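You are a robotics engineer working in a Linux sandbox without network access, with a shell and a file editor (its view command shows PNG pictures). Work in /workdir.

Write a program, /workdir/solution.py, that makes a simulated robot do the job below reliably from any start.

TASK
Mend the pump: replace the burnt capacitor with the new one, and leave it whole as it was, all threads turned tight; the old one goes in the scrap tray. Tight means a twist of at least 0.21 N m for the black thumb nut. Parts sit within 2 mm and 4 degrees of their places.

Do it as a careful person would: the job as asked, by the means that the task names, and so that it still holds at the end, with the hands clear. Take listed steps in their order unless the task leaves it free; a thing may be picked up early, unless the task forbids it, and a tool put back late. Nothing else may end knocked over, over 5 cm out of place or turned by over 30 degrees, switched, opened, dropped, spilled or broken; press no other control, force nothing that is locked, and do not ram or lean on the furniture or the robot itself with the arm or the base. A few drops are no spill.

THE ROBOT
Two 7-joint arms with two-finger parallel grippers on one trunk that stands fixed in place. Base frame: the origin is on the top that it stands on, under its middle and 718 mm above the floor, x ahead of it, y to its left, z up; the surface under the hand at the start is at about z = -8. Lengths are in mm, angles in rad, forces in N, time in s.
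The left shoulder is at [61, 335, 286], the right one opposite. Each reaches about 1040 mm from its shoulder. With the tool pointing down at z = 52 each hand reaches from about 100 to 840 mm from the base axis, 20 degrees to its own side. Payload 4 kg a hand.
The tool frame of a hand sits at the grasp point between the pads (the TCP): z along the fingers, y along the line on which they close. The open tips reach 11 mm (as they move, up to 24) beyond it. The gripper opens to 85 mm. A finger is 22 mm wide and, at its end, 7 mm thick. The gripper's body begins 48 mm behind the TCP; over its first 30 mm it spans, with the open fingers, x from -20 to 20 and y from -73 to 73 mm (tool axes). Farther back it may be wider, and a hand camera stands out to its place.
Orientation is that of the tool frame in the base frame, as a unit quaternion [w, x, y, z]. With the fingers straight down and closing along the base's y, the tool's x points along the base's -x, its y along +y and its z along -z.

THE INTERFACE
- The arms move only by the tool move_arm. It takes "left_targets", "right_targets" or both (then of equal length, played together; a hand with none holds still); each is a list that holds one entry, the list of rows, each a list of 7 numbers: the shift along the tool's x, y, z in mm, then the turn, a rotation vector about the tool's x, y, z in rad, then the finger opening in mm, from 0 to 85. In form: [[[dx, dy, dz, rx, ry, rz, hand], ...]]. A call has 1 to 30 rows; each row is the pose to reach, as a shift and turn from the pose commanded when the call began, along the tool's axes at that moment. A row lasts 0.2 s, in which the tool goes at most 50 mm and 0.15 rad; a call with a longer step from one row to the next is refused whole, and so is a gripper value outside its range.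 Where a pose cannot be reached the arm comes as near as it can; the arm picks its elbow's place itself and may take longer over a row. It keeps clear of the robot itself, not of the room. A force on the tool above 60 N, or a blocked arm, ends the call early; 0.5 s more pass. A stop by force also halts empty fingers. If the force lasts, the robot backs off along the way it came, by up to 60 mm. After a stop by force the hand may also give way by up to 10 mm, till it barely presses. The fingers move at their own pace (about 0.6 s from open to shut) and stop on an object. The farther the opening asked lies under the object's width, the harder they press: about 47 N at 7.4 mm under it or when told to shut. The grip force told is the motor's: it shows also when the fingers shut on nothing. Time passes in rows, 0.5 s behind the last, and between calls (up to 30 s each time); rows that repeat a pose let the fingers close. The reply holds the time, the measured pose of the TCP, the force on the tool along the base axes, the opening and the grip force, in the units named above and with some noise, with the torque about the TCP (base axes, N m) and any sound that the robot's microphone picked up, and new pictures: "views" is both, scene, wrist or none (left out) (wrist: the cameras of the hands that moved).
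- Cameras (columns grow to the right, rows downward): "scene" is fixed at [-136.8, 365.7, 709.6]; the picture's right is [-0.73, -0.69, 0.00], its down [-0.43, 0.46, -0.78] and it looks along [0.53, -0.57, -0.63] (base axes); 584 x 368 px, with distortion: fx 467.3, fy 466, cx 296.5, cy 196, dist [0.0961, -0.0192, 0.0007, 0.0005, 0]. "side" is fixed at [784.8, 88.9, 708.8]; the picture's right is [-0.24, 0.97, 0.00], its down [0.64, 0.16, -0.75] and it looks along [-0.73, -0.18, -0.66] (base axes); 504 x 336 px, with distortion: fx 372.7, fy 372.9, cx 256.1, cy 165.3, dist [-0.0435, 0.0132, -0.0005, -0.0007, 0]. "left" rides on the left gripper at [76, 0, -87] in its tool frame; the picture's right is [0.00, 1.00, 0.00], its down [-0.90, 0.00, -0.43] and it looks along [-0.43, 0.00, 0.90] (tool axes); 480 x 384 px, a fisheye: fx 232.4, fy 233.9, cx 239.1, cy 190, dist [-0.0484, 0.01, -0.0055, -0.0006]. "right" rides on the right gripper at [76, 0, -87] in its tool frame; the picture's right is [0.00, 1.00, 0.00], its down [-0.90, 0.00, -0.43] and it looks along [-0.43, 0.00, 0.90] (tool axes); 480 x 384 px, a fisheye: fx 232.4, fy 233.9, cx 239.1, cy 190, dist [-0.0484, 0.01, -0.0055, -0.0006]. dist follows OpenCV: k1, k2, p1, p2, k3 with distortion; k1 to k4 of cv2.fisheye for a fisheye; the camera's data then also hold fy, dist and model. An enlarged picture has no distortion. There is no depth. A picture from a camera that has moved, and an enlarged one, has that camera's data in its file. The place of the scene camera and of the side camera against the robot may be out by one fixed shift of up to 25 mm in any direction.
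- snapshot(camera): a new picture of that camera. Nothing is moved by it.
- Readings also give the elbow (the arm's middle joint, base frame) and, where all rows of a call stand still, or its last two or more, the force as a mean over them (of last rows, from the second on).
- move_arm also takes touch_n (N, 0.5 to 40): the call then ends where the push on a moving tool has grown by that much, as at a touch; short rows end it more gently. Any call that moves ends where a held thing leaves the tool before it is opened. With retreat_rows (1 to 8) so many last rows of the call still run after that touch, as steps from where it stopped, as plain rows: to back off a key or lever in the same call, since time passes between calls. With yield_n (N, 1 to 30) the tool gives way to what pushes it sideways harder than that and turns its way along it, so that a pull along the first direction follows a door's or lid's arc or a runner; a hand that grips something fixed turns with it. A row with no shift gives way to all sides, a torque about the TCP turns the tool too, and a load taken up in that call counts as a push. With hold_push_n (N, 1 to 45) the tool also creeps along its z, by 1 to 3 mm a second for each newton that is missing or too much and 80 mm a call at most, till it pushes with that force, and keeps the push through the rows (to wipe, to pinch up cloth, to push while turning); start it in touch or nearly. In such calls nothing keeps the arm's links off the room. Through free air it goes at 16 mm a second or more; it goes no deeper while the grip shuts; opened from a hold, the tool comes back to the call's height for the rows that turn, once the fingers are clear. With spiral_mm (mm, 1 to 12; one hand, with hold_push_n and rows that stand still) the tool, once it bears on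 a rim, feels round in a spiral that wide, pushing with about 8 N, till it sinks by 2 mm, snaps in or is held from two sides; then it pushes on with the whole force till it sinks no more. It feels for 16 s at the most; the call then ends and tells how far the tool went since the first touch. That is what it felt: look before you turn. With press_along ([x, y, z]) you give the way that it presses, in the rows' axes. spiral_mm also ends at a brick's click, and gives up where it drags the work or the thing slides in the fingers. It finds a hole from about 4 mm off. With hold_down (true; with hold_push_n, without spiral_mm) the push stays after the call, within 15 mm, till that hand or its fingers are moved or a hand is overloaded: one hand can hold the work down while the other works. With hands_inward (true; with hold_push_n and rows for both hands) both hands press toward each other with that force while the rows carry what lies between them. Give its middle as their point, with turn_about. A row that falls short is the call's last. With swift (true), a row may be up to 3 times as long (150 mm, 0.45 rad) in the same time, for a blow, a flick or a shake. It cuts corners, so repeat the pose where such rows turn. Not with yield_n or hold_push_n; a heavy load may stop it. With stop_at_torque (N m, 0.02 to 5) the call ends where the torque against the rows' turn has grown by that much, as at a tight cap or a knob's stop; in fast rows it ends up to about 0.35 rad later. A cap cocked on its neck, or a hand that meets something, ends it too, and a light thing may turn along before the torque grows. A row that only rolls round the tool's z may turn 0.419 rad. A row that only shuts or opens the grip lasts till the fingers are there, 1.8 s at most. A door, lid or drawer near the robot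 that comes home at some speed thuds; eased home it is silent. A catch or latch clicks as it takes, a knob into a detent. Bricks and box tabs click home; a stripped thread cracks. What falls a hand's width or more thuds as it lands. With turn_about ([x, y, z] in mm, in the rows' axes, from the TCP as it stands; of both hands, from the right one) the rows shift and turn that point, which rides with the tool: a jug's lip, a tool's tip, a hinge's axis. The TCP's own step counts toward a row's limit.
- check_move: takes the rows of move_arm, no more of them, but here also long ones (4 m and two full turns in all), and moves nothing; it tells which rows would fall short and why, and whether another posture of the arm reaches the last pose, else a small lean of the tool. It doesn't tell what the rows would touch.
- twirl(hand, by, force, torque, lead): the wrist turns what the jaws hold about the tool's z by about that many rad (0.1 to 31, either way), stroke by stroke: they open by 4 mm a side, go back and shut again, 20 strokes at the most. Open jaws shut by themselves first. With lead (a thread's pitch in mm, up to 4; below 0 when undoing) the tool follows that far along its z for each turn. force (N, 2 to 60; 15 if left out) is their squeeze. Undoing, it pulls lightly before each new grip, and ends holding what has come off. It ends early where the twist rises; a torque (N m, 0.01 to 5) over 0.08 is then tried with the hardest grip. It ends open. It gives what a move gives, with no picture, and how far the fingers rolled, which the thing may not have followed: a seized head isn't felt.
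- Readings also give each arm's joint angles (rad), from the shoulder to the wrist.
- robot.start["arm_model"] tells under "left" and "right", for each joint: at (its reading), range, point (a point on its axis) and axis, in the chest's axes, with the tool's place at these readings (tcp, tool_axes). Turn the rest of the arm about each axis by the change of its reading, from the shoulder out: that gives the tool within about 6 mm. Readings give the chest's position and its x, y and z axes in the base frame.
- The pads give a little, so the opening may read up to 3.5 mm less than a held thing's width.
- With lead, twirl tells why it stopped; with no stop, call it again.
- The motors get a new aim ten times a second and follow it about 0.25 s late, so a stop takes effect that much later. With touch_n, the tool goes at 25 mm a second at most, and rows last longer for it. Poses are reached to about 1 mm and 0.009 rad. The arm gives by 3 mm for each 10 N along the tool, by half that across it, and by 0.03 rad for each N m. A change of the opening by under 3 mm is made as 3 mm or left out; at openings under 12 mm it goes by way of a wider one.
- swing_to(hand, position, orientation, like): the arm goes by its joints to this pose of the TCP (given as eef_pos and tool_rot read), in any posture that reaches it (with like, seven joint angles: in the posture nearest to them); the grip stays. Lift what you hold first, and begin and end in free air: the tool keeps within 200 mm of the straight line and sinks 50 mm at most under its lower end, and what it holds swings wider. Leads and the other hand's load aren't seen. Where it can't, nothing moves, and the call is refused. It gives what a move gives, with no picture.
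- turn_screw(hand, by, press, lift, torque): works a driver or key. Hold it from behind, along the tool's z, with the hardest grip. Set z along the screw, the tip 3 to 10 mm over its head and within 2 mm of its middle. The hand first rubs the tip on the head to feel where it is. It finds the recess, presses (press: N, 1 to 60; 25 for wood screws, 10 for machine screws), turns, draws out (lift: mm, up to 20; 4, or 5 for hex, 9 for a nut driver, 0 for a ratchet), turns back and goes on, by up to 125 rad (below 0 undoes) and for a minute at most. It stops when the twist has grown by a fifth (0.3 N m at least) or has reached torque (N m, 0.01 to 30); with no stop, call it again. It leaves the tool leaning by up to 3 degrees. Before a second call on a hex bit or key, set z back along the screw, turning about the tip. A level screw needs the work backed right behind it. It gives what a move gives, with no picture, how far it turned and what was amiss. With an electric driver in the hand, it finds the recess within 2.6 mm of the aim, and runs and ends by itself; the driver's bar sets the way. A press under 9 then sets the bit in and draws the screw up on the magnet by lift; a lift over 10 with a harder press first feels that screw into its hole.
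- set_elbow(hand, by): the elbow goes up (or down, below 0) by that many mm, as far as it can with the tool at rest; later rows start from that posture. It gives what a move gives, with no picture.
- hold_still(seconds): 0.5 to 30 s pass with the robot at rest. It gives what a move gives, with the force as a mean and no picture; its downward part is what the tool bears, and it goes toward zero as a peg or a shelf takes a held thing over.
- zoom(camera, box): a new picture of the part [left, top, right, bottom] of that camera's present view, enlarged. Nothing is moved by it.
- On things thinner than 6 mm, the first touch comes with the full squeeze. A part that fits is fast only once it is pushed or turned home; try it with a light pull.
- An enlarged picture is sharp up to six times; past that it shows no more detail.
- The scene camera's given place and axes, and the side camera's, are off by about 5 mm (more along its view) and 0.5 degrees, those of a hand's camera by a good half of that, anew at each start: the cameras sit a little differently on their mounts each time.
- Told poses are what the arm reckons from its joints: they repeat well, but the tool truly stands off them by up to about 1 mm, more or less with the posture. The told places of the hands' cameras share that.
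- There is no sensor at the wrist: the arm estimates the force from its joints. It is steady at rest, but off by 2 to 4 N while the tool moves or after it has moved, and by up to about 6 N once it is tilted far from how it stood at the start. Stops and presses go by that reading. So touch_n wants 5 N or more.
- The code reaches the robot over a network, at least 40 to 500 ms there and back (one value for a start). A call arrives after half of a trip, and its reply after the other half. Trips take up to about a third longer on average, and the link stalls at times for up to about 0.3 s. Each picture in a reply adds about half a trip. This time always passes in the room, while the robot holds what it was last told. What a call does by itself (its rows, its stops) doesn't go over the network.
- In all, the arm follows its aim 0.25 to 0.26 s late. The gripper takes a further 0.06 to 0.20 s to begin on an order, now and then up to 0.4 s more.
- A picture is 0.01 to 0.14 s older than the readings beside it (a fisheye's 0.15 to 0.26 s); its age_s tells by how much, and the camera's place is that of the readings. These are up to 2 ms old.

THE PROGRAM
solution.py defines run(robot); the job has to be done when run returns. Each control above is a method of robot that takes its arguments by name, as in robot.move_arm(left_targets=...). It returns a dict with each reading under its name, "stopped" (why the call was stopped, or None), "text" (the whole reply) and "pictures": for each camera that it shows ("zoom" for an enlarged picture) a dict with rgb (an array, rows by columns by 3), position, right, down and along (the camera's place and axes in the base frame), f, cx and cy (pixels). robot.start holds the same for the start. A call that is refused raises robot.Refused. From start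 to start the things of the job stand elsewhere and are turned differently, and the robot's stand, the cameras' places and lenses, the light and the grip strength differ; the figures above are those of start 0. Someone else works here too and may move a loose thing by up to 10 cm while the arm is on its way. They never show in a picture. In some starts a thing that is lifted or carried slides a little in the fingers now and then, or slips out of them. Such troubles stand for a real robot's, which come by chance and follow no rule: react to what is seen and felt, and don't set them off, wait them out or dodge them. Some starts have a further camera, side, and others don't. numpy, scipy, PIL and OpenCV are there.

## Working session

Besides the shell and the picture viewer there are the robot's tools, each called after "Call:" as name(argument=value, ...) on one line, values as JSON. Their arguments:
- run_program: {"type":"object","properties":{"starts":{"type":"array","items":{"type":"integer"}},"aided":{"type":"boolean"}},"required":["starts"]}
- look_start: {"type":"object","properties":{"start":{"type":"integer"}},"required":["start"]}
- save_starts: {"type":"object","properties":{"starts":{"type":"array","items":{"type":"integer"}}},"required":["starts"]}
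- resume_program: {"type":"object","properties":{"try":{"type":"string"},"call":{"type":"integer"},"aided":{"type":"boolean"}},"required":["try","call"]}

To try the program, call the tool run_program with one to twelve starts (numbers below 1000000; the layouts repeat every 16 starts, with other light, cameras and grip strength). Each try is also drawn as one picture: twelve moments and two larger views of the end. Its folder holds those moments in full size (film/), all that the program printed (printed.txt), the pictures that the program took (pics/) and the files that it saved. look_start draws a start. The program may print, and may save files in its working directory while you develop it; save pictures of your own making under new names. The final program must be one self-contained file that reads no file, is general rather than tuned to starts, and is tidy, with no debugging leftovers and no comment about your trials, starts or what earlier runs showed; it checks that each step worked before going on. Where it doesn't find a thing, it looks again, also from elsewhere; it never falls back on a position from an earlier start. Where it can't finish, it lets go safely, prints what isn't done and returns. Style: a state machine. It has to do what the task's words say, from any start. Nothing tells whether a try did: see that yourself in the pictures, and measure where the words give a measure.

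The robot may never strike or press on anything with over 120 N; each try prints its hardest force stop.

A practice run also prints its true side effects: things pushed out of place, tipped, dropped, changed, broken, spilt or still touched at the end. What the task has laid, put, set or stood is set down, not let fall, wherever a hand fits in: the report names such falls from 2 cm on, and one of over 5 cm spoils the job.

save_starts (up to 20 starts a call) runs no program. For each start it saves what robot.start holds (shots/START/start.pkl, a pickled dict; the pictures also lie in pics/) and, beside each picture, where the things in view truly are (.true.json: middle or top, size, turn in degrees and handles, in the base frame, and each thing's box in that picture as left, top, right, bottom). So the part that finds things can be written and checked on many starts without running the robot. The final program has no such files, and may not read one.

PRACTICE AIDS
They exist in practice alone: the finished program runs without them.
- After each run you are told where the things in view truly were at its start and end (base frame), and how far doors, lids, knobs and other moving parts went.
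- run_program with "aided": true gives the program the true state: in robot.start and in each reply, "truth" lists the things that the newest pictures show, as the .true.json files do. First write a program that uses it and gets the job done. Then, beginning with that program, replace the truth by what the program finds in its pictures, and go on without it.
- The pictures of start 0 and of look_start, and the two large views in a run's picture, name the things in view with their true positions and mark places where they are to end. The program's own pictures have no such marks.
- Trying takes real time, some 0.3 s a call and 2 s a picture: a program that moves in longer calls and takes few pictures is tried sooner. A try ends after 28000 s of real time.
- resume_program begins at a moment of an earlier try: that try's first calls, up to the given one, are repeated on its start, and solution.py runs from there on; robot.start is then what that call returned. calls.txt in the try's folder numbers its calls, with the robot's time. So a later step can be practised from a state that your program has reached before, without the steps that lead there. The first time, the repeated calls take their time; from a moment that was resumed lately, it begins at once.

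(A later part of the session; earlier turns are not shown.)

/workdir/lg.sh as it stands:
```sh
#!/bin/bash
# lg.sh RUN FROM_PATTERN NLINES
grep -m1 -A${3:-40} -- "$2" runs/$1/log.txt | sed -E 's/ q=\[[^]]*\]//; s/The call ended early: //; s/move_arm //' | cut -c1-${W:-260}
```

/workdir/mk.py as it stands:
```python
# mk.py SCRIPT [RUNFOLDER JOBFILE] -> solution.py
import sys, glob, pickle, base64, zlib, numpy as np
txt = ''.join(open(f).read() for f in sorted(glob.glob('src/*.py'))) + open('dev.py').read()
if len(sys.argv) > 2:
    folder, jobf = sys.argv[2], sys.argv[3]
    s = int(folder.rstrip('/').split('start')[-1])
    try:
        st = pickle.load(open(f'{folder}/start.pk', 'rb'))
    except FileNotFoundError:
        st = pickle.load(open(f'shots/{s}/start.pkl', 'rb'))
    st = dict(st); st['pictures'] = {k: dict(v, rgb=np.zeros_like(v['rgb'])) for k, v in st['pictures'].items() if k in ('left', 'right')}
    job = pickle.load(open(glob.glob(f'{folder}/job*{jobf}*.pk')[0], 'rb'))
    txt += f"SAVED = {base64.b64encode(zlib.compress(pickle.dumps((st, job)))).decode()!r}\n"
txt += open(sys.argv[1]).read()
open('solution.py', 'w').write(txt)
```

```bash
cd /workdir && W=230 ./lg.sh 016_start30 "== check_blades" 120
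```

```text
== check_blades #1 t=567.1 main=left size=1.006 table=-2.1 cpu=1
  #2 swing_to right n=0  t=572.0 p=[340.4, 51.8, 224.7] F=[1.5, 3.5, -0.8] M=[-0.22, 0.48, 0.19] w=54.9/0.0 
  #3 right n=2  t=573.2 p=[339.1, 37.1, 161.9] F=[2.7, 2.4, -0.8] M=[-0.2, 0.28, 0.33] w=70.7/0.0 
  #4 left n=6  t=575.4 p=[338.8, 136.5, 192.5] F=[-0.1, 0.3, -0.1] M=[-0.12, -0.08, 0.21] w=29.7/37.9 
  picture v005_check_blades_zr
  #6 left n=9  t=579.3 p=[338.9, 137.2, 192.5] F=[0.0, -0.5, 1.1] M=[0.12, -0.01, 0.11] w=29.7/37.6 
  picture v007_check_blades_zr
  picture v008_check_blades_zl
    fit new 3 found 0.63 moved [-0.97 -0.01  0.79] turned [-0.02 -0.18 -0.  ]
    blades 0.70 roll -1
   place pump [ 228.14 -184.94  182.4 ] x [ 0.28 -0.96 -0.  ] z [ 0. -0.  1.]
   place stud [ 228.14 -184.94  182.4 ] x [ 0.28 -0.96 -0.  ] z [ 0. -0.  1.]
   place old [ 215.47 -431.01   12.96] x [ 0.5   0.53 -0.68] z [0.47 0.5  0.73]
   place nut [  47.76 -154.13   -1.92] x [0.87 0.5  0.  ] z [-0. -0.  1.]
   place cover [318.77 -28.76  60.98] x [-0. -1.  0.] z [-0.  0.  1.]
   place leaflet [ 356.76 -198.86   -5.  ] x [-0.07 -1.    0.  ] z [ 0.5  -0.03  0.87]
   place tray [ 226.46 -419.32   -5.  ] x [-0.29  0.96  0.  ] z [0. 0. 1.]
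   place block [236.42  24.96  -5.  ] x [0.04 1.   0.  ] z [0. 0. 1.]
   place new [338.36 101.27 152.34] x [-0.57 -0.62  0.53] z [-0.01  0.66  0.75]
== plug_in #8 t=579.3 main=left size=1.006 table=-2.1 cpu=5
  #9 right n=10  t=587.5 p=[456.1, -290.0, 321.4] F=[2.5, 2.1, -0.3] M=[-0.14, 0.59, 0.14] w=70.7/0.0 
  #10 right n=9  t=590.1 p=[379.3, -559.7, 420.0] F=[1.0, 0.4, 0.7] M=[-0.04, 0.15, 0.12] w=70.7/0.0 
  #11 left n=11  t=593.1 p=[304.0, 53.2, 202.9] F=[-0.2, 1.3, -0.8] M=[-0.15, 0.05, 0.13] w=29.7/37.3 
  #12 left n=10  t=595.9 p=[265.3, -29.0, 218.8] F=[-1.3, 0.7, 0.2] M=[-0.08, -0.21, 0.05] w=29.7/37.4 
  #13 swing_to left n=0  t=598.6 p=[265.8, -29.4, 219.0] F=[-2.2, 0.8, -1.6] M=[-0.14, -0.16, 0.01] w=29.7/38.4 
  #14 left n=10  t=601.4 p=[210.7, -127.5, 259.4] F=[0.3, 0.5, -0.4] M=[0.04, 0.09, 0.06] w=29.7/37.8 
  picture v015_plug_in_zl
    fit socket 1 found 0.78 moved [0.74 0.23 0.09] turned [0.   0.   0.29]
  #16 left n=1  t=604.2 p=[217.3, -144.6, 254.1] F=[-1.3, 2.1, 0.0] M=[-0.27, -0.12, 0.05] w=29.7/37.7 
  picture v017_plug_in_zl
    fit new 1 found 0.75 moved [ 0.54  0.23 -0.07] turned [0.22 0.51 0.  ]
  #18 left n=4  t=606.9 p=[215.2, -140.4, 196.8] F=[-0.4, 0.6, 1.6] M=[-0.08, -0.06, 0.12] w=29.7/38.0 
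  #19 left n=2  t=608.1 p=[216.6, -140.0, 197.0] F=[-1.7, -0.2, 1.2] M=[0.04, -0.21, 0.17] w=29.7/38.0 
  #20 left n=2  t=609.3 p=[215.4, -140.6, 198.1] F=[-0.7, 0.2, 1.2] M=[-0.03, -0.04, 0.05] w=29.7/38.0 
  #21 left n=25 {'touch_n': 12} t=613.6 p=[215.4, -140.3, 189.1] F=[-0.5, -1.1, 0.7] M=[0.21, -0.06, 0.04] w=29.7/37.4 stopped in row 18 (left hand): the force on the tool changed by as much as was asked; the commanded pose now li
  #22 left n=1  t=614.6 p=[215.4, -140.3, 193.8] F=[-1.2, -1.8, -1.6] M=[0.33, -0.11, -0.05] w=29.7/38.1 
  #23 left n=1  t=615.6 p=[217.9, -144.9, 192.1] F=[-0.8, -1.4, 0.0] M=[0.21, -0.14, -0.02] w=29.7/37.8 
  #24 left n=2  t=616.8 p=[217.0, -144.6, 192.1] F=[0.3, -1.9, -0.1] M=[0.32, 0.04, -0.04] w=29.7/38.0 
  #25 left n=15 {'touch_n': 12} t=620.4 p=[216.9, -144.5, 186.0] F=[-0.5, -1.8, -0.2] M=[0.27, -0.07, -0.06] w=29.7/37.8 stopped in row 14 (left hand): the force on the tool changed by as much as was asked; the commanded pose now 
  #26 left n=4  t=622.0 p=[216.9, -144.7, 186.0] F=[-1.2, 0.6, 7.7] M=[0.42, -0.03, -0.04] w=29.7/38.0 
  picture v027_plug_in_fl
   TRUE [217.0, -144.0, 151.0] 1 -73.0 home [ 216.86 -144.07  143.46]
  #28 left n=4  t=624.1 p=[216.9, -144.9, 184.2] F=[-2.0, 2.4, 13.2] M=[0.46, -0.03, -0.02] w=29.7/38.1 
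  picture v029_plug_in_fl
   TRUE [217.0, -145.0, 149.0] 1 -73.0 home [ 216.86 -144.07  143.46]
  #30 left n=4  t=626.1 p=[217.0, -146.1, 183.4] F=[-2.5, 3.8, 21.1] M=[0.37, 0.11, -0.09] w=29.7/37.4 
  picture v031_plug_in_fl
   TRUE [217.0, -145.0, 149.0] 3 -73.0 home [ 216.86 -144.07  143.46]
  #32 left n=2  t=627.8 p=[217.0, -145.9, 183.1] F=[-2.7, 2.1, 23.5] M=[0.27, 0.1, -0.04] w=29.7/37.6 
  picture v033_plug_in_fl
   TRUE [217.0, -145.0, 148.0] 3 -73.0 home [ 216.86 -144.07  143.46]
  #34 left n=2  t=629.4 p=[216.8, -145.9, 182.9] F=[-2.0, 0.0, 25.0] M=[0.23, 0.03, 0.0] w=29.7/38.2 
  picture v035_plug_in_fl
   TRUE [217.0, -145.0, 148.0] 3 -73.0 home [ 216.86 -144.07  143.46]
  #36 left n=4  t=631.5 p=[216.9, -146.1, 182.9] F=[-1.2, 0.0, 1.5] M=[0.22, -0.03, -0.06] w=29.7/37.8 
  picture v037_plug_in_fl
   TRUE [217.0, -145.0, 148.0] 3 -73.0 home [ 216.86 -144.07  143.46]
  #38 left n=1  t=633.1 p=[216.8, -147.0, 183.0] F=[-1.3, -0.4, 1.3] M=[0.16, -0.04, 0.02] w=42.3/0.1 
  #39 left n=2  t=634.3 p=[216.2, -145.5, 238.8] F=[-1.4, -1.5, 0.1] M=[0.3, -0.16, -0.03] w=42.3/0.0 
   place pump [ 228.88 -184.71  182.49] x [ 0.28 -0.96 -0.  ] z [ 0. -0.  1.]
   place stud [ 228.88 -184.71  182.49] x [ 0.28 -0.96 -0.  ] z [ 0. -0.  1.]
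   place new [ 216.85 -144.07  124.34] x [ 0.28 -0.96 -0.  ] z [ 0. -0.  1.]
== press_home #39 t=634.3 main=left size=1.006 table=-2.1 cpu=7
  #40 left n=1  t=635.8 p=[216.4, -145.6, 238.4] F=[-1.4, -1.5, 0.2] M=[0.3, -0.16, -0.03] w=0.0/30.6 
  #41 left n=1  t=636.8 p=[217.1, -144.6, 227.3] F=[0.6, -1.2, 2.9] M=[0.21, 0.03, 0.08] w=0.0/30.5 
  #42 left n=1  t=637.8 p=[216.8, -144.4, 213.7] F=[-0.4, 0.7, 2.6] M=[0.0, -0.04, 0.06] w=0.0/30.7 
  #43 left n=2  t=639.0 p=[217.2, -144.3, 212.8] F=[-0.8, 0.3, 1.6] M=[0.06, -0.1, -0.01] w=0.0/30.5 
  #44 left n=2  t=640.2 p=[217.1, -144.1, 214.1] F=[-0.5, 0.2, 0.9] M=[0.06, -0.08, -0.05] w=0.0/30.6 
  #45 left n=28 {'touch_n': 12} t=644.9 p=[216.8, -144.0, 202.5] F=[-0.3, -1.0, 1.9] M=[0.26, -0.02, 0.01] w=0.0/30.5 stopped in row 19 (left hand): the force on the tool changed by as much as was asked; the commanded pose now lie
  #46 left n=4  t=646.5 p=[216.8, -144.0, 202.5] F=[-0.9, 1.3, 10.2] M=[0.4, 0.03, 0.02] w=0.0/28.0 
  picture v047_press_home_fl
   TRUE [217.0, -145.0, 148.0] 2 -73.0 home [ 216.86 -144.07  143.46]
  #48 left n=4  t=648.5 p=[217.0, -144.2, 202.4] F=[-1.9, 3.8, 19.2] M=[0.55, -0.07, -0.05] w=0.0/28.0 
  picture v049_press_home_fl
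   TRUE [217.0, -145.0, 148.0] 3 -73.0 home [ 216.86 -144.07  143.46]
  #50 left n=4  t=650.6 p=[216.8, -144.2, 202.5] F=[-2.1, 5.9, 27.2] M=[0.8, 0.12, 0.0] w=0.0/28.2 
  picture v051_press_home_fl
   TRUE [217.0, -145.0, 148.0] 3 -73.0 home [ 216.86 -144.07  143.46]
  #52 left n=4  t=652.6 p=[216.7, -144.5, 201.8] F=[-1.7, 6.5, 34.1] M=[0.92, 0.17, -0.05] w=0.0/27.8 
  picture v053_press_home_fl
   TRUE [217.0, -145.0, 148.0] 3 -73.0 home [ 216.86 -144.07  143.46]
  #54 left n=4  t=654.6 p=[216.2, -143.1, 197.2] F=[1.4, -0.5, 2.2] M=[0.2, 0.08, 0.07] w=0.0/27.8 heard: snap | stops so far: 1, the hardest at 60 N | stopped in row 4 (left hand): the force on the tool passed its limit at 60 N (
  picture v055_press_home_fl
   TRUE [216.0, -144.0, 143.0] 0 -73.0 home [ 216.86 -144.07  143.46]
  #56 left n=1  t=656.1 p=[216.3, -142.9, 197.7] F=[1.3, -1.4, 1.0] M=[0.21, 0.09, 0.06] w=0.0/30.4 stops so far: 1, the hardest at 60 N
  picture v057_press_home_fl
   TRUE [216.0, -144.0, 143.0] 0 -73.0 home [ 216.86 -144.07  143.46]
  #58 left n=2  t=657.9 p=[216.1, -143.0, 242.7] F=[1.3, -0.8, -2.1] M=[0.13, 0.24, -0.09] w=0.0/30.7 stops so far: 1, the hardest at 60 N
== take_cover #58 t=657.9 main=left size=1.006 table=-2.1 cpu=7
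```

```bash
cd /workdir && python3 mk.py x2.py runs/015_start31 169_check_blades
```

```text
(no output)
```

Call:
resume_program(try="015_start31", call=169, aided=true)

```text
start 31: the program ran to its end; ended at 644 s after 50 calls; force stops 0; side effects: none; picture: runs/017_start31/film.png
truly, at the start (base frame, mm): blue water pump middle [264.0, -66.0, 90.0], turned -79.0 degrees; grey terminal cover middle [261.0, -54.0, 143.0], turned -79.0 degrees; new capacitor middle [244.0, 141.0, 13.0], turned -99.0 degrees; black thumb nut middle [266.0, -76.0, 182.0], turned 168.0 degrees; scrap tray top [283.0, -257.0, 3.0], turned -73.0 degrees; water pump leaflet middle [462.0, -7.0, 123.0], turned -78.0 degrees; spares block middle [183.0, 185.0, 9.0], turned -47.0 degrees; scrap tray middle [283.0, -257.0, 12.0], turned -73.0 degrees
truly, at the end (base frame, mm): blue water pump middle [264.0, -66.0, 90.0], turned -79.0 degrees; grey terminal cover middle [145.0, 74.0, 29.0], turned 0.0 degrees; new capacitor middle [259.0, -36.0, 137.0], turned -79.0 degrees; black thumb nut middle [56.0, 134.0, 7.0], turned 60.0 degrees; burnt capacitor middle [282.0, -253.0, 17.0], turned 18.0 degrees; scrap tray top [283.0, -257.0, 3.0], turned -73.0 degrees; water pump leaflet middle [462.0, -7.0, 123.0], turned -78.0 degrees; scrap tray middle [283.0, -257.0, 12.0], turned -73.0 degrees; spares block middle [183.0, 185.0, 9.0], turned -47.0 degrees
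truly, parts that move: orange side cutters handle turns from 0 (shut) to 38 (open) degrees: -0 at the start, -0 to -0 on the way, -0 at the end
END take_cover 644.2 right
```

```bash
cd /workdir && W=200 ./lg.sh 017_start31 "== plug_in" 120 | grep -v picture; python3 mk.py x2.py runs/015_start38 185_check_blades
```

```text
== plug_in #7 t=556.2 main=right size=0.954 table=-0.6 cpu=5
  #8 left n=12  t=565.5 p=[490.5, 137.9, 332.8] F=[0.0, 0.5, 0.5] M=[-0.15, -0.17, 0.29] w=70.0/0.1 
  #9 left n=12  t=569.1 p=[379.2, 559.6, 421.8] F=[1.0, 0.1, -0.4] M=[-0.09, -0.08, 0.25] w=70.0/0.0 
  #10 right n=13  t=572.9 p=[300.9, -180.6, 199.8] F=[0.2, 0.9, -1.3] M=[-0.11, 0.14, 0.08] w=28.1/37.9 
  #11 right n=13  t=577.3 p=[280.5, -140.1, 218.8] F=[0.6, 1.6, 0.1] M=[-0.2, 0.23, 0.06] w=28.1/37.6 
  #12 right n=12  t=580.7 p=[269.7, -87.0, 254.0] F=[0.7, -0.2, -1.5] M=[0.01, 0.25, 0.0] w=28.1/37.2 
  #13 swing_to right n=0  t=584.2 p=[269.2, -87.5, 254.4] F=[0.3, 1.8, -2.0] M=[-0.23, 0.21, 0.11] w=28.1/37.8 
    fit socket 1 found 0.72 moved [-0.2  -1.71  0.01] turned [-0.   0.  -0.1]
  #15 right n=2  t=587.5 p=[257.2, -36.1, 246.4] F=[0.9, 0.4, -0.3] M=[-0.08, 0.2, -0.02] w=28.1/37.0 
    fit new 1 found 0.67 moved [-0.99 -0.1  -0.37] turned [-0.22  0.28 -0.  ]
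  #17 right n=4  t=590.7 p=[256.6, -33.1, 189.2] F=[1.2, 0.2, -1.3] M=[-0.03, 0.27, 0.02] w=28.1/38.1 
  #18 right n=2  t=592.2 p=[256.4, -31.5, 188.9] F=[0.5, -0.8, -1.1] M=[0.1, 0.13, 0.03] w=28.1/37.6 
  #19 right n=2  t=593.6 p=[257.3, -32.4, 189.9] F=[0.7, -0.9, -0.8] M=[0.04, 0.18, 0.02] w=28.1/37.5 
  #20 right n=24 {'touch_n': 12} t=597.7 p=[257.4, -32.2, 181.7] F=[0.8, -0.5, -1.3] M=[0.02, 0.33, -0.02] w=28.1/37.6 stopped in row 15 (right hand): the force on the tool changed by as much as was a
  #21 right n=1  t=599.0 p=[257.3, -32.4, 186.7] F=[1.7, -0.3, -2.3] M=[0.0, 0.31, -0.05] w=28.1/38.5 
  #22 right n=1  t=600.2 p=[257.5, -36.7, 185.2] F=[0.9, 0.3, -2.2] M=[-0.13, 0.31, 0.05] w=28.1/38.1 
  #23 right n=2  t=601.7 p=[257.4, -36.8, 183.7] F=[0.9, 0.1, -2.3] M=[-0.1, 0.31, 0.05] w=28.1/38.0 
  #24 right n=2  t=603.2 p=[257.5, -36.6, 185.2] F=[0.3, 0.2, -2.4] M=[-0.11, 0.22, 0.05] w=28.1/37.4 
  #25 right n=15 {'touch_n': 12} t=606.7 p=[258.7, -36.6, 178.7] F=[0.5, 0.4, -0.8] M=[-0.18, 0.21, 0.09] w=28.1/37.7 stopped in row 13 (right hand): the force on the tool changed by as much as was as
  #26 right n=4  t=608.6 p=[258.8, -36.5, 178.6] F=[-1.0, -1.9, 10.1] M=[-0.32, 0.29, 0.09] w=28.1/37.7 
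   TRUE [258.0, -37.0, 144.0] 1 -80.0 home [257.72 -36.87 137.69]
  #28 right n=4  t=611.3 p=[259.0, -36.8, 177.2] F=[-1.2, -1.8, 16.4] M=[-0.38, 0.16, 0.1] w=28.1/38.1 
   TRUE [258.0, -37.0, 142.0] 1 -80.0 home [257.72 -36.87 137.69]
  #30 right n=3  t=613.8 p=[258.8, -35.7, 176.3] F=[-2.0, -3.0, 25.0] M=[-0.31, 0.28, 0.11] w=28.1/37.5 
   TRUE [258.0, -36.0, 141.0] 2 -79.0 home [257.72 -36.87 137.69]
  #32 right n=3  t=616.2 p=[258.7, -35.7, 176.3] F=[0.8, 1.0, -3.0] M=[-0.08, 0.08, 0.06] w=28.1/37.6 
   TRUE [258.0, -36.0, 141.0] 2 -79.0 home [257.72 -36.87 137.69]
  #34 right n=1  t=618.7 p=[258.8, -35.8, 177.4] F=[-0.1, 0.3, -0.6] M=[-0.12, 0.11, 0.02] w=40.4/0.0 
  #35 right n=2  t=620.2 p=[258.4, -36.5, 231.8] F=[0.1, 0.6, -2.4] M=[-0.09, 0.07, 0.04] w=40.4/0.1 
   place pump [265.5  -76.26 174.68] x [ 0.19 -0.98 -0.  ] z [-0. -0.  1.]
   place stud [265.5  -76.26 174.68] x [ 0.19 -0.98 -0.  ] z [-0. -0.  1.]
   place new [257.73 -36.86 119.57] x [ 0.19 -0.98 -0.  ] z [-0. -0.  1.]
== press_home #35 t=620.2 main=right size=0.954 table=-0.6 cpu=7
  #36 right n=1  t=621.9 p=[258.4, -36.4, 231.4] F=[0.3, 0.5, -2.6] M=[-0.07, 0.09, 0.02] w=0.0/25.7 
  #37 right n=1  t=623.2 p=[256.8, -36.6, 219.3] F=[1.6, 1.2, -1.5] M=[-0.15, 0.29, 0.05] w=0.0/26.0 
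  #38 right n=1  t=624.4 p=[257.2, -36.8, 206.4] F=[1.2, -0.1, -3.1] M=[-0.01, 0.27, 0.03] w=0.0/25.7 
  #39 right n=2  t=625.8 p=[257.4, -37.6, 205.4] F=[1.2, 0.1, -2.4] M=[-0.02, 0.28, -0.01] w=0.0/25.5 
  #40 right n=2  t=627.3 p=[258.6, -36.8, 206.6] F=[1.1, 0.2, -2.6] M=[-0.09, 0.29, 0.05] w=0.0/25.5 
  #41 right n=27 {'touch_n': 12} t=632.0 p=[257.4, -36.8, 193.9] F=[1.3, -0.5, 1.4] M=[-0.05, 0.29, 0.01] w=0.0/24.8 stopped in row 18 (right hand): the force on the tool changed by as much as was ask
  #42 right n=4  t=633.8 p=[257.6, -36.7, 193.8] F=[0.1, -2.4, 11.7] M=[-0.23, 0.33, 0.03] w=0.0/25.7 
   TRUE [259.0, -36.0, 141.0] 2 -79.0 home [257.72 -36.87 137.69]
  #44 right n=4  t=636.6 p=[257.9, -36.5, 193.7] F=[-0.1, -5.8, 23.3] M=[-0.45, 0.36, 0.04] w=0.0/25.2 
   TRUE [259.0, -36.0, 141.0] 2 -79.0 home [257.72 -36.87 137.69]
  #46 right n=4  t=639.3 p=[258.3, -36.5, 190.3] F=[1.0, -5.8, 23.1] M=[-0.34, 0.4, 0.04] w=0.0/27.4 heard: snap
   TRUE [259.0, -36.0, 137.0] 2 -79.0 home [257.72 -36.87 137.69]
  #48 right n=3  t=641.8 p=[258.8, -36.0, 189.8] F=[1.0, -0.9, -0.6] M=[0.05, 0.22, 0.04] w=0.0/25.2 
   TRUE [259.0, -36.0, 137.0] 2 -79.0 home [257.72 -36.87 137.69]
  #50 right n=2  t=644.2 p=[258.3, -36.4, 235.6] F=[1.1, 0.5, -2.3] M=[-0.09, 0.28, 0.05] w=0.0/25.6 
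== take_cover #50 t=644.2 main=right size=0.954 table=-0.6 cpu=7
```

Call:
resume_program(try="015_start38", call=185, aided=true)

```text
start 38: the program ran to its end; ended at 600 s after 50 calls; force stops 0; side effects: none; picture: runs/018_start38/film.png
truly, at the start (base frame, mm): blue water pump middle [149.0, 31.0, 91.0], turned -105.0 degrees; grey terminal cover middle [152.0, 43.0, 149.0], turned -105.0 degrees; new capacitor middle [373.0, 149.0, 8.0], turned 145.0 degrees; black thumb nut middle [146.0, 20.0, 190.0], turned -10.0 degrees; scrap tray top [243.0, -222.0, -4.0], turned -73.0 degrees; water pump leaflet middle [453.0, -42.0, 122.0], turned -100.0 degrees; scrap tray middle [243.0, -222.0, 5.0], turned -73.0 degrees; spares block middle [277.0, 188.0, 3.0], turned -112.0 degrees
truly, at the end (base frame, mm): blue water pump middle [149.0, 30.0, 91.0], turned -105.0 degrees; grey terminal cover middle [26.0, 140.0, 25.0], turned -90.0 degrees; new capacitor middle [157.0, 61.0, 142.0], turned 75.0 degrees; black thumb nut middle [294.0, 50.0, 1.0], turned -150.0 degrees; burnt capacitor middle [247.0, -225.0, 12.0], turned -134.0 degrees; scrap tray top [243.0, -222.0, -4.0], turned -73.0 degrees; spares block middle [277.0, 188.0, 3.0], turned -112.0 degrees; water pump leaflet middle [453.0, -42.0, 122.0], turned -100.0 degrees; scrap tray middle [243.0, -222.0, 5.0], turned -73.0 degrees
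truly, parts that move: red side cutters handle turns from 0 (shut) to 38 (open) degrees: -0 at the start, -0 to -0 on the way, -0 at the end; orange side cutters handle turns from 0 (shut) to 38 (open) degrees: 0 at the start, 0 to 0 on the way, 0 at the end
END take_cover 599.6 right
```

```bash
cd /workdir && W=200 ./lg.sh 018_start38 "== plug_in" 120 | grep -v picture | tail -n 42; python3 mk.py x2.py runs/015_start40 194_check_blades
```

```text
    fit socket 1 found 0.54 moved [-1.02  0.13  0.03] turned [-0.    0.    0.03]
  #15 right n=2  t=563.6 p=[156.3, 62.0, 251.5] F=[-0.7, -1.0, 0.4] M=[0.02, -0.27, -0.02] w=30.4/47.7 
    fit new 1 found 0.71 moved [ 0.11  0.1  -0.52] turned [-0.25  0.06 -0.  ]
  #17 right n=4  t=565.7 p=[157.6, 66.6, 195.5] F=[-0.2, 1.3, -0.6] M=[-0.31, 0.0, 0.01] w=30.4/47.8 
  #18 right n=24 {'touch_n': 12} t=569.3 p=[157.5, 66.4, 187.5] F=[0.1, 0.9, 2.1] M=[-0.13, 0.04, 0.03] w=30.4/47.7 stopped in row 15 (right hand): the force on the tool changed by as much as was aske
  #19 right n=1  t=570.1 p=[157.6, 66.4, 192.0] F=[0.5, 1.0, 0.6] M=[-0.22, 0.17, -0.12] w=30.4/47.4 
  #20 right n=1  t=570.8 p=[156.1, 62.0, 190.8] F=[0.9, -0.2, 0.8] M=[-0.03, 0.29, 0.14] w=30.4/47.5 
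  #21 right n=15 {'touch_n': 12} t=574.6 p=[156.6, 61.8, 182.2] F=[-0.2, -1.0, 0.8] M=[0.05, -0.21, 0.18] w=30.4/47.6 stopped in row 15 (right hand): the force on the tool changed by as much as was as
  #22 right n=4  t=575.9 p=[156.6, 61.9, 182.2] F=[-1.0, -3.4, 11.3] M=[-0.12, -0.18, 0.18] w=30.4/47.2 
   TRUE [157.0, 62.0, 147.0] 1 75.0 home [156.26  61.66 142.02]
  #24 right n=4  t=577.4 p=[156.8, 62.6, 181.4] F=[-0.3, -4.7, 19.6] M=[-0.24, -0.13, 0.1] w=30.0/47.6 
   TRUE [157.0, 62.0, 146.0] 3 75.0 home [156.26  61.66 142.02]
  #26 right n=2  t=578.4 p=[156.8, 62.5, 180.9] F=[0.0, -3.6, 24.0] M=[-0.06, -0.15, 0.1] w=30.0/47.6 
   TRUE [157.0, 62.0, 146.0] 3 75.0 home [156.26  61.66 142.02]
  #28 right n=1  t=579.2 p=[157.2, 62.8, 180.8] F=[1.3, -3.7, 24.4] M=[0.06, -0.15, 0.09] w=30.0/47.5 
   TRUE [157.0, 62.0, 146.0] 3 75.0 home [156.26  61.66 142.02]
  #30 right n=3  t=580.5 p=[157.5, 62.5, 180.8] F=[0.8, -1.4, 1.2] M=[0.07, -0.08, 0.09] w=30.0/47.5 
   TRUE [157.0, 62.0, 146.0] 3 75.0 home [156.26  61.66 142.02]
  #32 right n=1  t=581.7 p=[157.0, 63.0, 180.8] F=[0.1, -0.7, 0.5] M=[0.16, -0.04, -0.04] w=42.8/0.0 
  #33 right n=2  t=582.7 p=[157.1, 62.8, 236.0] F=[1.5, -0.1, 0.6] M=[0.07, 0.2, 0.04] w=42.8/0.0 
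   place pump [145.18  20.   181.76] x [-0.26 -0.97  0.  ] z [0. 0. 1.]
   place stud [145.18  20.   181.76] x [-0.26 -0.97  0.  ] z [0. 0. 1.]
   place new [156.26  61.65 122.57] x [-0.26 -0.97  0.  ] z [0. 0. 1.]
== press_home #33 t=582.7 main=right size=1.024 table=-6.2 cpu=7
  #34 right n=1  t=583.8 p=[157.1, 62.9, 235.7] F=[1.5, -0.1, 1.0] M=[0.09, 0.18, 0.05] w=0.0/38.3 
  #35 right n=1  t=584.6 p=[156.2, 61.2, 226.2] F=[0.7, 0.5, 0.4] M=[-0.13, 0.22, 0.12] w=0.0/38.5 
  #36 right n=1  t=585.3 p=[155.9, 61.4, 211.8] F=[0.6, -0.5, 0.3] M=[0.09, 0.0, 0.03] w=0.0/38.2 
  #37 right n=2  t=586.3 p=[156.4, 61.7, 212.8] F=[0.9, -0.9, -0.1] M=[0.06, 0.05, -0.04] w=0.0/37.7 
  #38 right n=2  t=587.2 p=[156.2, 61.8, 212.8] F=[0.8, -1.4, 0.4] M=[0.16, 0.03, 0.0] w=0.0/38.4 
  #39 right n=27 {'touch_n': 12} t=591.5 p=[156.2, 62.4, 200.8] F=[0.0, 0.0, 1.9] M=[-0.15, 0.18, 0.13] w=0.0/38.5 stopped in row 19 (right hand): the force on the tool changed by as much as was asked
  #40 right n=4  t=592.9 p=[156.3, 62.3, 200.7] F=[-1.2, -1.0, 11.5] M=[-0.29, 0.25, 0.13] w=0.0/37.9 
   TRUE [157.0, 62.0, 146.0] 3 75.0 home [156.26  61.66 142.02]
  #42 right n=4  t=594.3 p=[156.1, 62.5, 200.6] F=[-1.4, -4.6, 21.9] M=[-0.47, 0.27, 0.11] w=0.0/38.3 
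   TRUE [157.0, 62.0, 146.0] 3 75.0 home [156.26  61.66 142.02]
  #44 right n=4  t=595.7 p=[156.2, 62.3, 200.0] F=[-2.7, -6.1, 29.9] M=[-0.51, 0.28, 0.09] w=0.0/37.5 
   TRUE [157.0, 62.0, 146.0] 3 75.0 home [156.26  61.66 142.02]
  #46 right n=4  t=597.1 p=[155.5, 60.6, 196.0] F=[-1.6, -9.2, 33.5] M=[-0.76, 0.37, 0.27] w=0.0/37.9 heard: snap
   TRUE [157.0, 61.0, 142.0] 1 75.0 home [156.26  61.66 142.02]
  #48 right n=4  t=598.6 p=[155.7, 60.1, 196.0] F=[0.1, 1.3, 1.2] M=[-0.23, 0.27, 0.15] w=0.0/38.5 
   TRUE [157.0, 61.0, 142.0] 1 75.0 home [156.26  61.66 142.02]
  #50 right n=2  t=599.6 p=[155.8, 59.9, 241.7] F=[0.3, 0.9, 0.7] M=[-0.14, 0.06, -0.1] w=0.0/38.7 
== take_cover #50 t=599.6 main=right size=1.024 table=-6.2 cpu=7
```

Call:
resume_program(try="015_start40", call=194, aided=true)

```text
start 40: the program ran to its end; ended at 596 s after 55 calls; force stops 0; side effects: none; picture: runs/019_start40/film.png
truly, at the start (base frame, mm): blue water pump middle [131.0, 16.0, 97.0], turned 87.0 degrees; grey terminal cover middle [130.0, 3.0, 155.0], turned 87.0 degrees; new capacitor middle [-9.0, -88.0, 14.0], turned -93.0 degrees; black thumb nut middle [132.0, 28.0, 196.0], turned -95.0 degrees; scrap tray top [15.0, 203.0, 2.0], turned 90.0 degrees
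truly, at the end (base frame, mm): blue water pump middle [131.0, 16.0, 97.0], turned 87.0 degrees; grey terminal cover middle [163.0, -183.0, 31.0], turned 90.0 degrees; new capacitor middle [129.0, -15.0, 148.0], turned -92.0 degrees; black thumb nut middle [-49.0, -183.0, 7.0], turned -120.0 degrees; burnt capacitor middle [14.0, 193.0, 18.0], turned -64.0 degrees; scrap tray top [15.0, 203.0, 2.0], turned 90.0 degrees; spares block middle [41.0, -194.0, 9.0], turned 124.0 degrees; scrap tray middle [15.0, 203.0, 11.0], turned 90.0 degrees; water pump leaflet middle [-210.0, 4.0, 125.0], turned 91.0 degrees
END take_cover 595.6 left
```

```bash
cd /workdir && W=200 ./lg.sh 019_start40 "== plug_in" 120 | grep -v picture | tail -n 42
```

```text
  #19 left n=2  t=556.3 p=[128.4, -21.2, 202.3] F=[1.9, 1.8, 0.3] M=[-0.63, 0.28, 0.12] w=30.4/41.7 
  #20 left n=24 {'touch_n': 12} t=560.0 p=[128.8, -20.6, 193.7] F=[2.2, 2.0, -0.4] M=[-0.41, 0.27, 0.48] w=30.4/42.1 stopped in row 16 (left hand): the force on the tool changed by as much as was aske
  #21 left n=1  t=560.8 p=[128.8, -20.1, 198.4] F=[1.5, 0.5, -2.2] M=[-0.25, 0.17, 0.29] w=30.4/41.6 
  #22 left n=1  t=561.5 p=[128.8, -15.7, 196.6] F=[0.5, 0.4, -2.7] M=[-0.25, -0.29, 0.31] w=30.4/41.5 
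  #23 left n=2  t=562.5 p=[130.4, -15.9, 196.6] F=[0.2, 0.0, -2.1] M=[-0.11, -0.16, 0.3] w=30.4/41.9 
  #24 left n=2  t=563.4 p=[129.0, -15.8, 196.7] F=[1.0, 0.0, -2.2] M=[-0.31, 0.03, 0.33] w=30.4/41.8 
  #25 left n=15 {'touch_n': 12} t=566.0 p=[128.5, -16.0, 193.3] F=[1.0, 0.6, -1.4] M=[-0.21, 0.07, 0.21] w=30.4/41.4 stopped in row 10 (left hand): the force on the tool changed by as much as was aske
  #26 left n=1  t=566.8 p=[128.2, -16.3, 198.6] F=[0.2, 0.9, -3.0] M=[-0.37, -0.14, -0.07] w=30.4/42.0 
  #27 left n=1  t=567.6 p=[130.1, -16.3, 196.6] F=[-0.6, 1.0, -2.3] M=[-0.51, -0.28, 0.09] w=30.4/42.2 
  #28 left n=2  t=568.5 p=[129.4, -15.5, 196.4] F=[-0.8, 1.8, -2.0] M=[-0.54, -0.3, 0.22] w=30.4/41.8 
  #29 left n=2  t=569.5 p=[129.9, -16.0, 196.2] F=[-0.2, 1.6, -2.3] M=[-0.4, -0.27, 0.38] w=30.4/42.0 
  #30 left n=14 {'touch_n': 12} t=572.8 p=[129.6, -15.5, 188.4] F=[-0.4, 0.8, -0.8] M=[-0.15, -0.23, 0.4] w=30.4/42.0 stopped in row 14 (left hand): the force on the tool changed by as much as was ask
  #31 left n=4  t=574.1 p=[129.6, -15.8, 188.4] F=[-0.7, 4.0, 10.9] M=[-0.01, -0.03, 0.48] w=30.4/42.0 
   TRUE [129.0, -15.0, 153.0] 1 -92.0 home [129.38 -14.88 147.99]
  #33 left n=4  t=575.6 p=[129.7, -16.4, 187.3] F=[-0.4, 5.4, 19.9] M=[-0.02, -0.03, 0.36] w=30.4/41.8 
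   TRUE [130.0, -16.0, 152.0] 2 -92.0 home [129.38 -14.88 147.99]
  #35 left n=2  t=576.7 p=[129.5, -16.4, 187.0] F=[-1.0, 4.8, 24.5] M=[-0.03, -0.12, 0.32] w=30.4/41.7 
   TRUE [129.0, -16.0, 152.0] 2 -92.0 home [129.38 -14.88 147.99]
  #37 left n=3  t=577.9 p=[129.4, -16.7, 187.1] F=[0.2, 3.2, 0.7] M=[-0.26, -0.25, 0.44] w=30.4/41.4 
   TRUE [129.0, -16.0, 152.0] 2 -92.0 home [129.38 -14.88 147.99]
  #39 left n=1  t=579.2 p=[129.5, -17.2, 187.1] F=[-0.4, 0.2, -0.5] M=[-0.38, -0.25, 0.29] w=42.8/0.0 
  #40 left n=2  t=580.1 p=[129.4, -17.4, 242.2] F=[1.5, 0.9, -1.5] M=[-0.35, 0.0, 0.26] w=42.8/0.0 
   place pump [131.9   28.14 187.71] x [0.06 1.   0.  ] z [ 0. -0.  1.]
   place stud [131.9   28.14 187.71] x [0.06 1.   0.  ] z [ 0. -0.  1.]
   place new [129.38 -14.87 128.55] x [0.06 1.   0.  ] z [ 0. -0.  1.]
== press_home #40 t=580.1 main=left size=1.024 table=0.1 cpu=7
  #41 left n=1  t=581.3 p=[129.4, -17.5, 242.6] F=[1.0, 1.1, -1.3] M=[-0.39, -0.03, 0.26] w=0.0/30.1 
  #42 left n=1  t=582.1 p=[129.0, -15.2, 231.9] F=[1.5, 1.0, 1.1] M=[-0.23, 0.14, 0.3] w=0.0/30.3 
  #43 left n=1  t=582.8 p=[129.2, -15.4, 218.8] F=[-0.8, 0.8, 0.2] M=[-0.4, -0.18, 0.27] w=0.0/29.9 
  #44 left n=2  t=583.8 p=[129.2, -15.1, 217.3] F=[-0.1, 0.6, 0.3] M=[-0.39, -0.01, 0.22] w=0.0/30.3 
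  #45 left n=2  t=584.8 p=[129.9, -14.8, 218.9] F=[-0.7, 0.0, -1.0] M=[-0.13, -0.02, 0.27] w=0.0/30.0 
  #46 left n=27 {'touch_n': 12} t=589.0 p=[129.9, -14.8, 206.9] F=[-0.5, 0.2, 1.0] M=[-0.08, -0.25, 0.37] w=0.0/31.9 stopped in row 19 (left hand): the force on the tool changed by as much as was aske
  #47 left n=4  t=590.4 p=[130.0, -14.9, 206.8] F=[-0.1, 2.4, 11.8] M=[0.09, -0.2, 0.37] w=0.0/31.5 
   TRUE [129.0, -16.0, 152.0] 2 -92.0 home [129.38 -14.88 147.99]
  #49 left n=4  t=591.9 p=[129.8, -14.8, 206.5] F=[0.9, 5.9, 23.3] M=[0.24, -0.19, 0.34] w=0.0/31.3 
   TRUE [129.0, -16.0, 152.0] 2 -92.0 home [129.38 -14.88 147.99]
  #51 left n=4  t=593.3 p=[129.9, -14.4, 202.1] F=[1.1, 7.0, 22.7] M=[0.07, -0.03, 0.29] w=0.0/31.2 heard: snap
   TRUE [129.0, -15.0, 148.0] 1 -92.0 home [129.38 -14.88 147.99]
  #53 left n=3  t=594.6 p=[129.1, -14.8, 202.4] F=[0.9, 0.7, -0.4] M=[-0.48, 0.24, 0.41] w=0.0/30.2 
   TRUE [129.0, -15.0, 148.0] 1 -92.0 home [129.38 -14.88 147.99]
  #55 left n=2  t=595.6 p=[128.8, -14.3, 247.7] F=[-0.4, -0.6, -2.4] M=[-0.18, -0.27, 0.4] w=0.0/30.0 
== take_cover #55 t=595.6 main=left size=1.024 table=0.1 cpu=7
```

```bash
cd /workdir && grep -E "^==|TROUBLE|fit |blades|picture" runs/015_start28/log.txt | cut -c1-170 | sed -n 30,140p; cat t/dry.py; cat t/held.py
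```

```text
  picture v072_unscrew_zl
    fit nut 1 found 0.73 moved [-0.09  0.07 -1.49] turned [  0.01  -0.02 -13.81]
  picture v079_unscrew_zl
    fit nut 1 found 0.64 moved [ 0.82  0.12 -0.44] turned [-0.82 -1.21 11.76]
== park_nut #79 t=261.6 main=left size=0.983 table=0.3 cpu=12
== take_cover #84 t=273.1 main=left size=0.983 table=0.3 cpu=12
  picture v087_take_cover_zl
== park_cover #93 t=287.9 main=left size=0.983 table=0.3 cpu=12
== pull_old #98 t=299.9 main=left size=0.983 table=0.3 cpu=14
  picture v100_pull_old_zl
    fit board 1 found 0.68 moved [ 0.23 -0.84  0.07] turned [-0.    0.    0.01]
== scrap_old #120 t=339.8 main=left size=0.983 table=0.3 cpu=15
  picture v122_scrap_old_zl
== check_tray #128 t=353.6 main=left size=0.983 table=0.3 cpu=15
  picture v131_check_tray_zl
  picture v132_check_tray_zl
== pick_new #132 t=357.8 main=left size=0.983 table=0.3 cpu=16
  picture v137_pick_new_zr
    fit new 1 found 0.48 moved [ 5.56 -7.77 11.53] turned [ 1.13 -7.92  0.  ]
    blades 0.10 roll 2
    fit new 1 found 0.92 moved [ 0.46 -0.88  0.14] turned [0.47 2.65 0.  ]
    blades 0.15 roll 5
  picture v140_pick_new_zr
    fit new 1 found 0.30 moved [ 4.07  2.17 -0.59] turned [ 1.47 -0.1   0.  ]
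  picture v147_pick_new_zr
    fit new 1 found 0.31 moved [ 1.48  1.53 -1.91] turned [ 0.85 -2.19  0.83]
== hand_over #147 t=389.7 main=left size=0.983 table=0.3 cpu=20
  picture v148_hand_over_zr
    blades 0.29 roll -12
!! TROUBLE hand_over the capacitor's blades are not to be seen ['hand_over', 'read_blades']
hand_over: the capacitor's blades are not to be seen
== recover #148 t=389.7 main=left size=0.983 table=0.3 cpu=20
  picture v149_recover_zr
    fit new 1 found 0.29 moved [ 1.64  1.47 -1.74] turned [ 0.76 -2.32  0.78]
== pick_new #155 t=403.8 main=left size=0.983 table=0.3 cpu=21
  picture v157_pick_new_zr
    fit new 1 found 0.45 moved [ -1.03   7.57 -11.5 ] turned [-2.28 -1.68  0.  ]
    blades 0.63 roll -33
    fit new 1 found 0.72 moved [ 1.    0.12 -2.27] turned [-0.03 -0.58  0.  ]
    blades 0.12 roll -27
  picture v161_pick_new_zr
    fit new 1 found 0.71 moved [0.25 0.14 1.05] turned [-0.09  0.55 -0.  ]
  picture v167_pick_new_zr
    fit new 1 found 0.63 moved [-1.74  0.21  3.9 ] turned [-0.05 -8.95  0.12]
== hand_over #167 t=424.1 main=left size=0.983 table=0.3 cpu=24
  picture v168_hand_over_zr
    blades 0.06 roll -19
!! TROUBLE hand_over the capacitor's blades are not to be seen ['hand_over', 'read_blades']
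hand_over: the capacitor's blades are not to be seen
== recover #168 t=424.1 main=left size=0.983 table=0.3 cpu=25
  picture v169_recover_zr
    fit new 1 found 0.66 moved [-0.28 -0.12  0.23] turned [ 0.03  0.22 -0.02]
== relay_new #169 t=424.1 main=left size=0.983 table=0.3 cpu=25
!! TROUBLE relay_new the right hand finds no room there ['relay_new', 'ranked']
== recover #169 t=424.1 main=left size=0.983 table=0.3 cpu=28
  picture v170_recover_zr
    fit new 1 found 0.65 moved [0.05 0.02 0.14] turned [-0.02  0.05  0.05]
== relay_new #170 t=424.1 main=left size=0.983 table=0.3 cpu=29
!! TROUBLE relay_new the right hand finds no room there ['relay_new', 'ranked']
== recover #170 t=424.1 main=left size=0.983 table=0.3 cpu=31
  picture v171_recover_zr
    fit new 1 found 0.66 moved [ 0.08  0.07 -0.02] turned [-0.09  0.    0.04]
== relay_new #171 t=424.1 main=left size=0.983 table=0.3 cpu=32
!! TROUBLE relay_new the right hand finds no room there ['relay_new', 'ranked']
== recover #171 t=424.1 main=left size=0.983 table=0.3 cpu=34
  picture v172_recover_zr
    fit new 1 found 0.64 moved [-0.1  -0.01 -0.03] turned [ 0.02 -0.03  0.04]
== relay_new #172 t=424.1 main=left size=0.983 table=0.3 cpu=35
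!! TROUBLE relay_new the right hand finds no room there ['relay_new', 'ranked']
== recover #172 t=424.1 main=left size=0.983 table=0.3 cpu=38
  picture v173_recover_zr
    fit new 1 found 0.66 moved [-0.   -0.    0.01] turned [0.01 0.02 0.01]
== relay_new #173 t=424.1 main=left size=0.983 table=0.3 cpu=38
!! TROUBLE relay_new the right hand finds no room there ['relay_new', 'ranked']
== recover #173 t=424.1 main=left size=0.983 table=0.3 cpu=41
  picture v174_recover_zr
    fit new 1 found 0.65 moved [ 0.11 -0.    0.01] turned [-0.   -0.    0.04]
== relay_new #174 t=424.1 main=left size=0.983 table=0.3 cpu=42
!! TROUBLE relay_new the right hand finds no room there ['relay_new', 'ranked']
== give_up #174 t=424.1 main=left size=0.983 table=0.3 cpu=44
  picture v175_give_up_zr
    fit new 1 found 0.66 moved [-0.11  0.01 -0.01] turned [-0.01 -0.01  0.05]
import sys; sys.path.insert(0,'/workdir')
from fake2 import *
import traceback
def dry(st, end=1):
    r,job=make(st, end)
    job.done.add('survey')
    job.recognise=lambda name,view,T: T
    job.fit=lambda name,views,T,*a: (T,1)
    job.nut_height=lambda v: 0
    G['fit_blades']=lambda v,T,s:(T,1)
    G['sign_near']=lambda *a: np.zeros((3,2))
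    G['sample']=lambda *a: np.linspace(0,1,50)
    cnt={}
    def cal(eye,sights,cover,size):
        cnt[eye.arm.name[0]]=len(sights); eye.correction=np.full(6,1e-6); return cover,size,0
    G['calibrate']=cal
    def seat(s,T,*a): s.go(T); s.rig.heard.append('snap')
    Arm.seat=seat; Arm.tug=lambda s: True
    out=[]; t0=time.time(); state='measure'; n=0
    hd=job.hold_down
    def hd2():
        try: T=hd(); D=inverse(job.places['pump'])@T; out.append(f"press {apply(D,24*Z)[:2].round()} z{D[:3,2].round(1)}"); return T
        except Trouble as e: out.append(f'NOHOLD {e}'); return job.helper.aim
    job.hold_down=hd2
    while state and n<30:
        n+=1
        try:
            was=state; state=getattr(job,state)()
        except Trouble as e:
            out.append(f'TROUBLE {state}: {e} @{[f.name for f in traceback.extract_tb(e.__traceback__)][1:]}'); break
        if was=='park_cover': out.append(f"nut {job.places['nut'][:2,3].round()} cover {job.places['cover'][:2,3].round()}")
        if state=='relay_new': out.append('RELAY '+' '.join(f'{a.name} {a.width:.0f}' for a in job.rig.arms if a.holds))
        if was=='relay_new': out.append(f"to {job.middle('new').round()}")
        if was=='hand_over': out.append(f"meet {job.main.pose[:3,3].round()}")
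    print(st,end,job.main.name,cnt,round(r.t),f'{time.time()-t0:.0f}s',*out,flush=True)
for st in sys.argv[1:]: dry(abs(int(st)), -1 if st[0]=='-' else 1)
import sys; sys.path.insert(0,'/workdir')
from off import *
N={'nut':('black thumb nut',NUT_HEIGHT/2*Z),'cover':('grey terminal cover',None),'old':('burnt capacitor',(CAN_LENGTH-BLADE_LENGTH)/2*Z),'new':('new capacitor',(CAN_LENGTH-BLADE_LENGTH)/2*Z)}
for run in sys.argv[1:]:
    print(run)
    for f in sorted(glob.glob(f'runs/{run}/v*.pkl')):
        d=pickle.load(open(f,'rb'))
        if d['holds'] and d['holds']!='new':
            n,c=N[d['holds']]; t=d['truth'].get(n); T=d['tool']@d['grasp']
            if c is None: c=np.array([COVER_MIDDLE,0,-COVER_HEIGHT/2])
            if t: print('  ',f.split('/')[-1],d['holds'],'off in tool',(np.array(t['centre'])-apply(T,c*d['size']))@d['tool'][:3,:3],'tilt',t['tilt'],'est',round(math.degrees(math.acos(min(1,T[2,2]))),1),'w',d['width'])
```

```bash
cd /workdir && cat off.py mont.py; S=0.6 python3 mont.py s28 4 runs/015_start28/v{137,140,147,148,157,161,167,168}*.png; python3 t/held.py 015_start28
```

```text
# offline helpers: load the sources and saved views
import glob, pickle, types, sys, os
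def load_src():
    g = {}
    for f in sorted(glob.glob('/workdir/src/*.py')):
        exec(compile(open(f).read(), f, 'exec'), g)
    return g
globals().update({k: v for k, v in load_src().items() if not k.startswith('__')})
np.set_printoptions(precision=2, suppress=True, linewidth=220)
class FakeEye:
    def __init__(self): self.correction = np.zeros(6)
def load(path, eye=None):
    path = path.rsplit('.', 1)[0] if path.endswith(('.png', '.pkl')) else path
    d = pickle.load(open(path + '.pkl', 'rb'))
    v = View.__new__(View); v.__dict__.update(d)
    v.rgb = cv2.imread(path + '.png')[:, :, ::-1].copy()
    if eye is None:
        eye = FakeEye(); eye.correction = d.get('correction', np.zeros(6)).copy()
    v.eye = eye; v.path = path
    return v
def draw(v, pts, colour=(0, 255, 0), im=None, r=1):
    if im is None: im = v.rgb[:, :, ::-1].copy()
    for p in np.reshape(v.project(pts), (-1, 2)):
        if np.abs(p).max() < 5000: cv2.circle(im, (int(round(p[0] * 16)), int(round(p[1] * 16))), r * 16, colour, -1, cv2.LINE_AA, 4)
    return im
def sheet(name, ims, cols=4, size=360, labels=None):
    out = []
    for i, im in enumerate(ims):
        k = size / max(im.shape[:2]); im = cv2.resize(im, None, fx=k, fy=k, interpolation=cv2.INTER_AREA if k < 1 else cv2.INTER_CUBIC)
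        if im.ndim == 2: im = cv2.cvtColor(im, cv2.COLOR_GRAY2BGR)
        if labels: cv2.putText(im, str(labels[i]), (4, 14), 0, 0.45, (0, 255, 255), 1)
        out.append(im)
    H = max(i.shape[0] for i in out); W = max(i.shape[1] for i in out)
    out = [cv2.copyMakeBorder(i, 0, H - i.shape[0], 0, W - i.shape[1], 0) for i in out]
    while len(out) % cols: out.append(np.zeros_like(out[0]))
    cv2.imwrite(f'/workdir/view/{name}.png', np.vstack([np.hstack(out[i:i + cols]) for i in range(0, len(out), cols)]))
def bench(v):
    b = Job.__new__(Job); b.size = v.size; b.places = dict(v.places); b.misses = []; b.fitted = set(); b.views = []
    b.rig = Rig.__new__(Rig); b.rig.table = v.table; b.rig.solids = {}
    for k, T in v.places.items():
        if k not in (v.holds, v.other_holds): b.note(k, T)
    return b
import sys,cv2,numpy as np
out,cols=sys.argv[1],int(sys.argv[2]); fs=sys.argv[3:]
S=int(__import__('os').environ.get('S',480))
ims=[]
for f in fs:
    im=cv2.imread(f); k=S/max(im.shape[:2])
    if abs(k-1)>1e-6: im=cv2.resize(im,None,fx=k,fy=k,interpolation=cv2.INTER_AREA if k<1 else cv2.INTER_CUBIC)
    ims.append((f,im))
H=max(i.shape[0] for _,i in ims);W=max(i.shape[1] for _,i in ims)
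res=[]
for f,im in ims:
    im=cv2.copyMakeBorder(im,0,H-im.shape[0],0,W-im.shape[1],0)
    p=f.split('/'); lab=(p[1].split('_')[-1]+' ' if len(p)>2 else '')+p[-1][:-4]
    cv2.putText(im,lab,(4,16),0,0.5,(0,255,255),1); res.append(im)
while len(res)%cols: res.append(np.zeros_like(res[0]))
cv2.imwrite('/workdir/view/'+out+'.png',np.vstack([np.hstack(res[i:i+cols]) for i in range(0,len(res),cols)]))
015_start28
   v079_unscrew_zl.pkl nut off in tool [-0.48 -0.46  0.82] tilt 1 est 0.7 w 27.5
   v122_scrap_old_zl.pkl old off in tool [ 0.49  0.97 -0.05] tilt 1 est 0.3 w 29.3Traceback (most recent call last):
  File "/workdir/mont.py", line 3, in <module>
    S=int(__import__('os').environ.get('S',480))
ValueError: invalid literal for int() with base 10: '0.6'
```

View /workdir/view/s28.png

```text
The path /workdir/view/s28.png does not exist. Please provide a valid path.
```

```bash
cd /workdir && S=340 python3 mont.py s28 4 runs/015_start28/v{137,140,147,148,157,161,167,168}*.png
```

```text
(no output)
```

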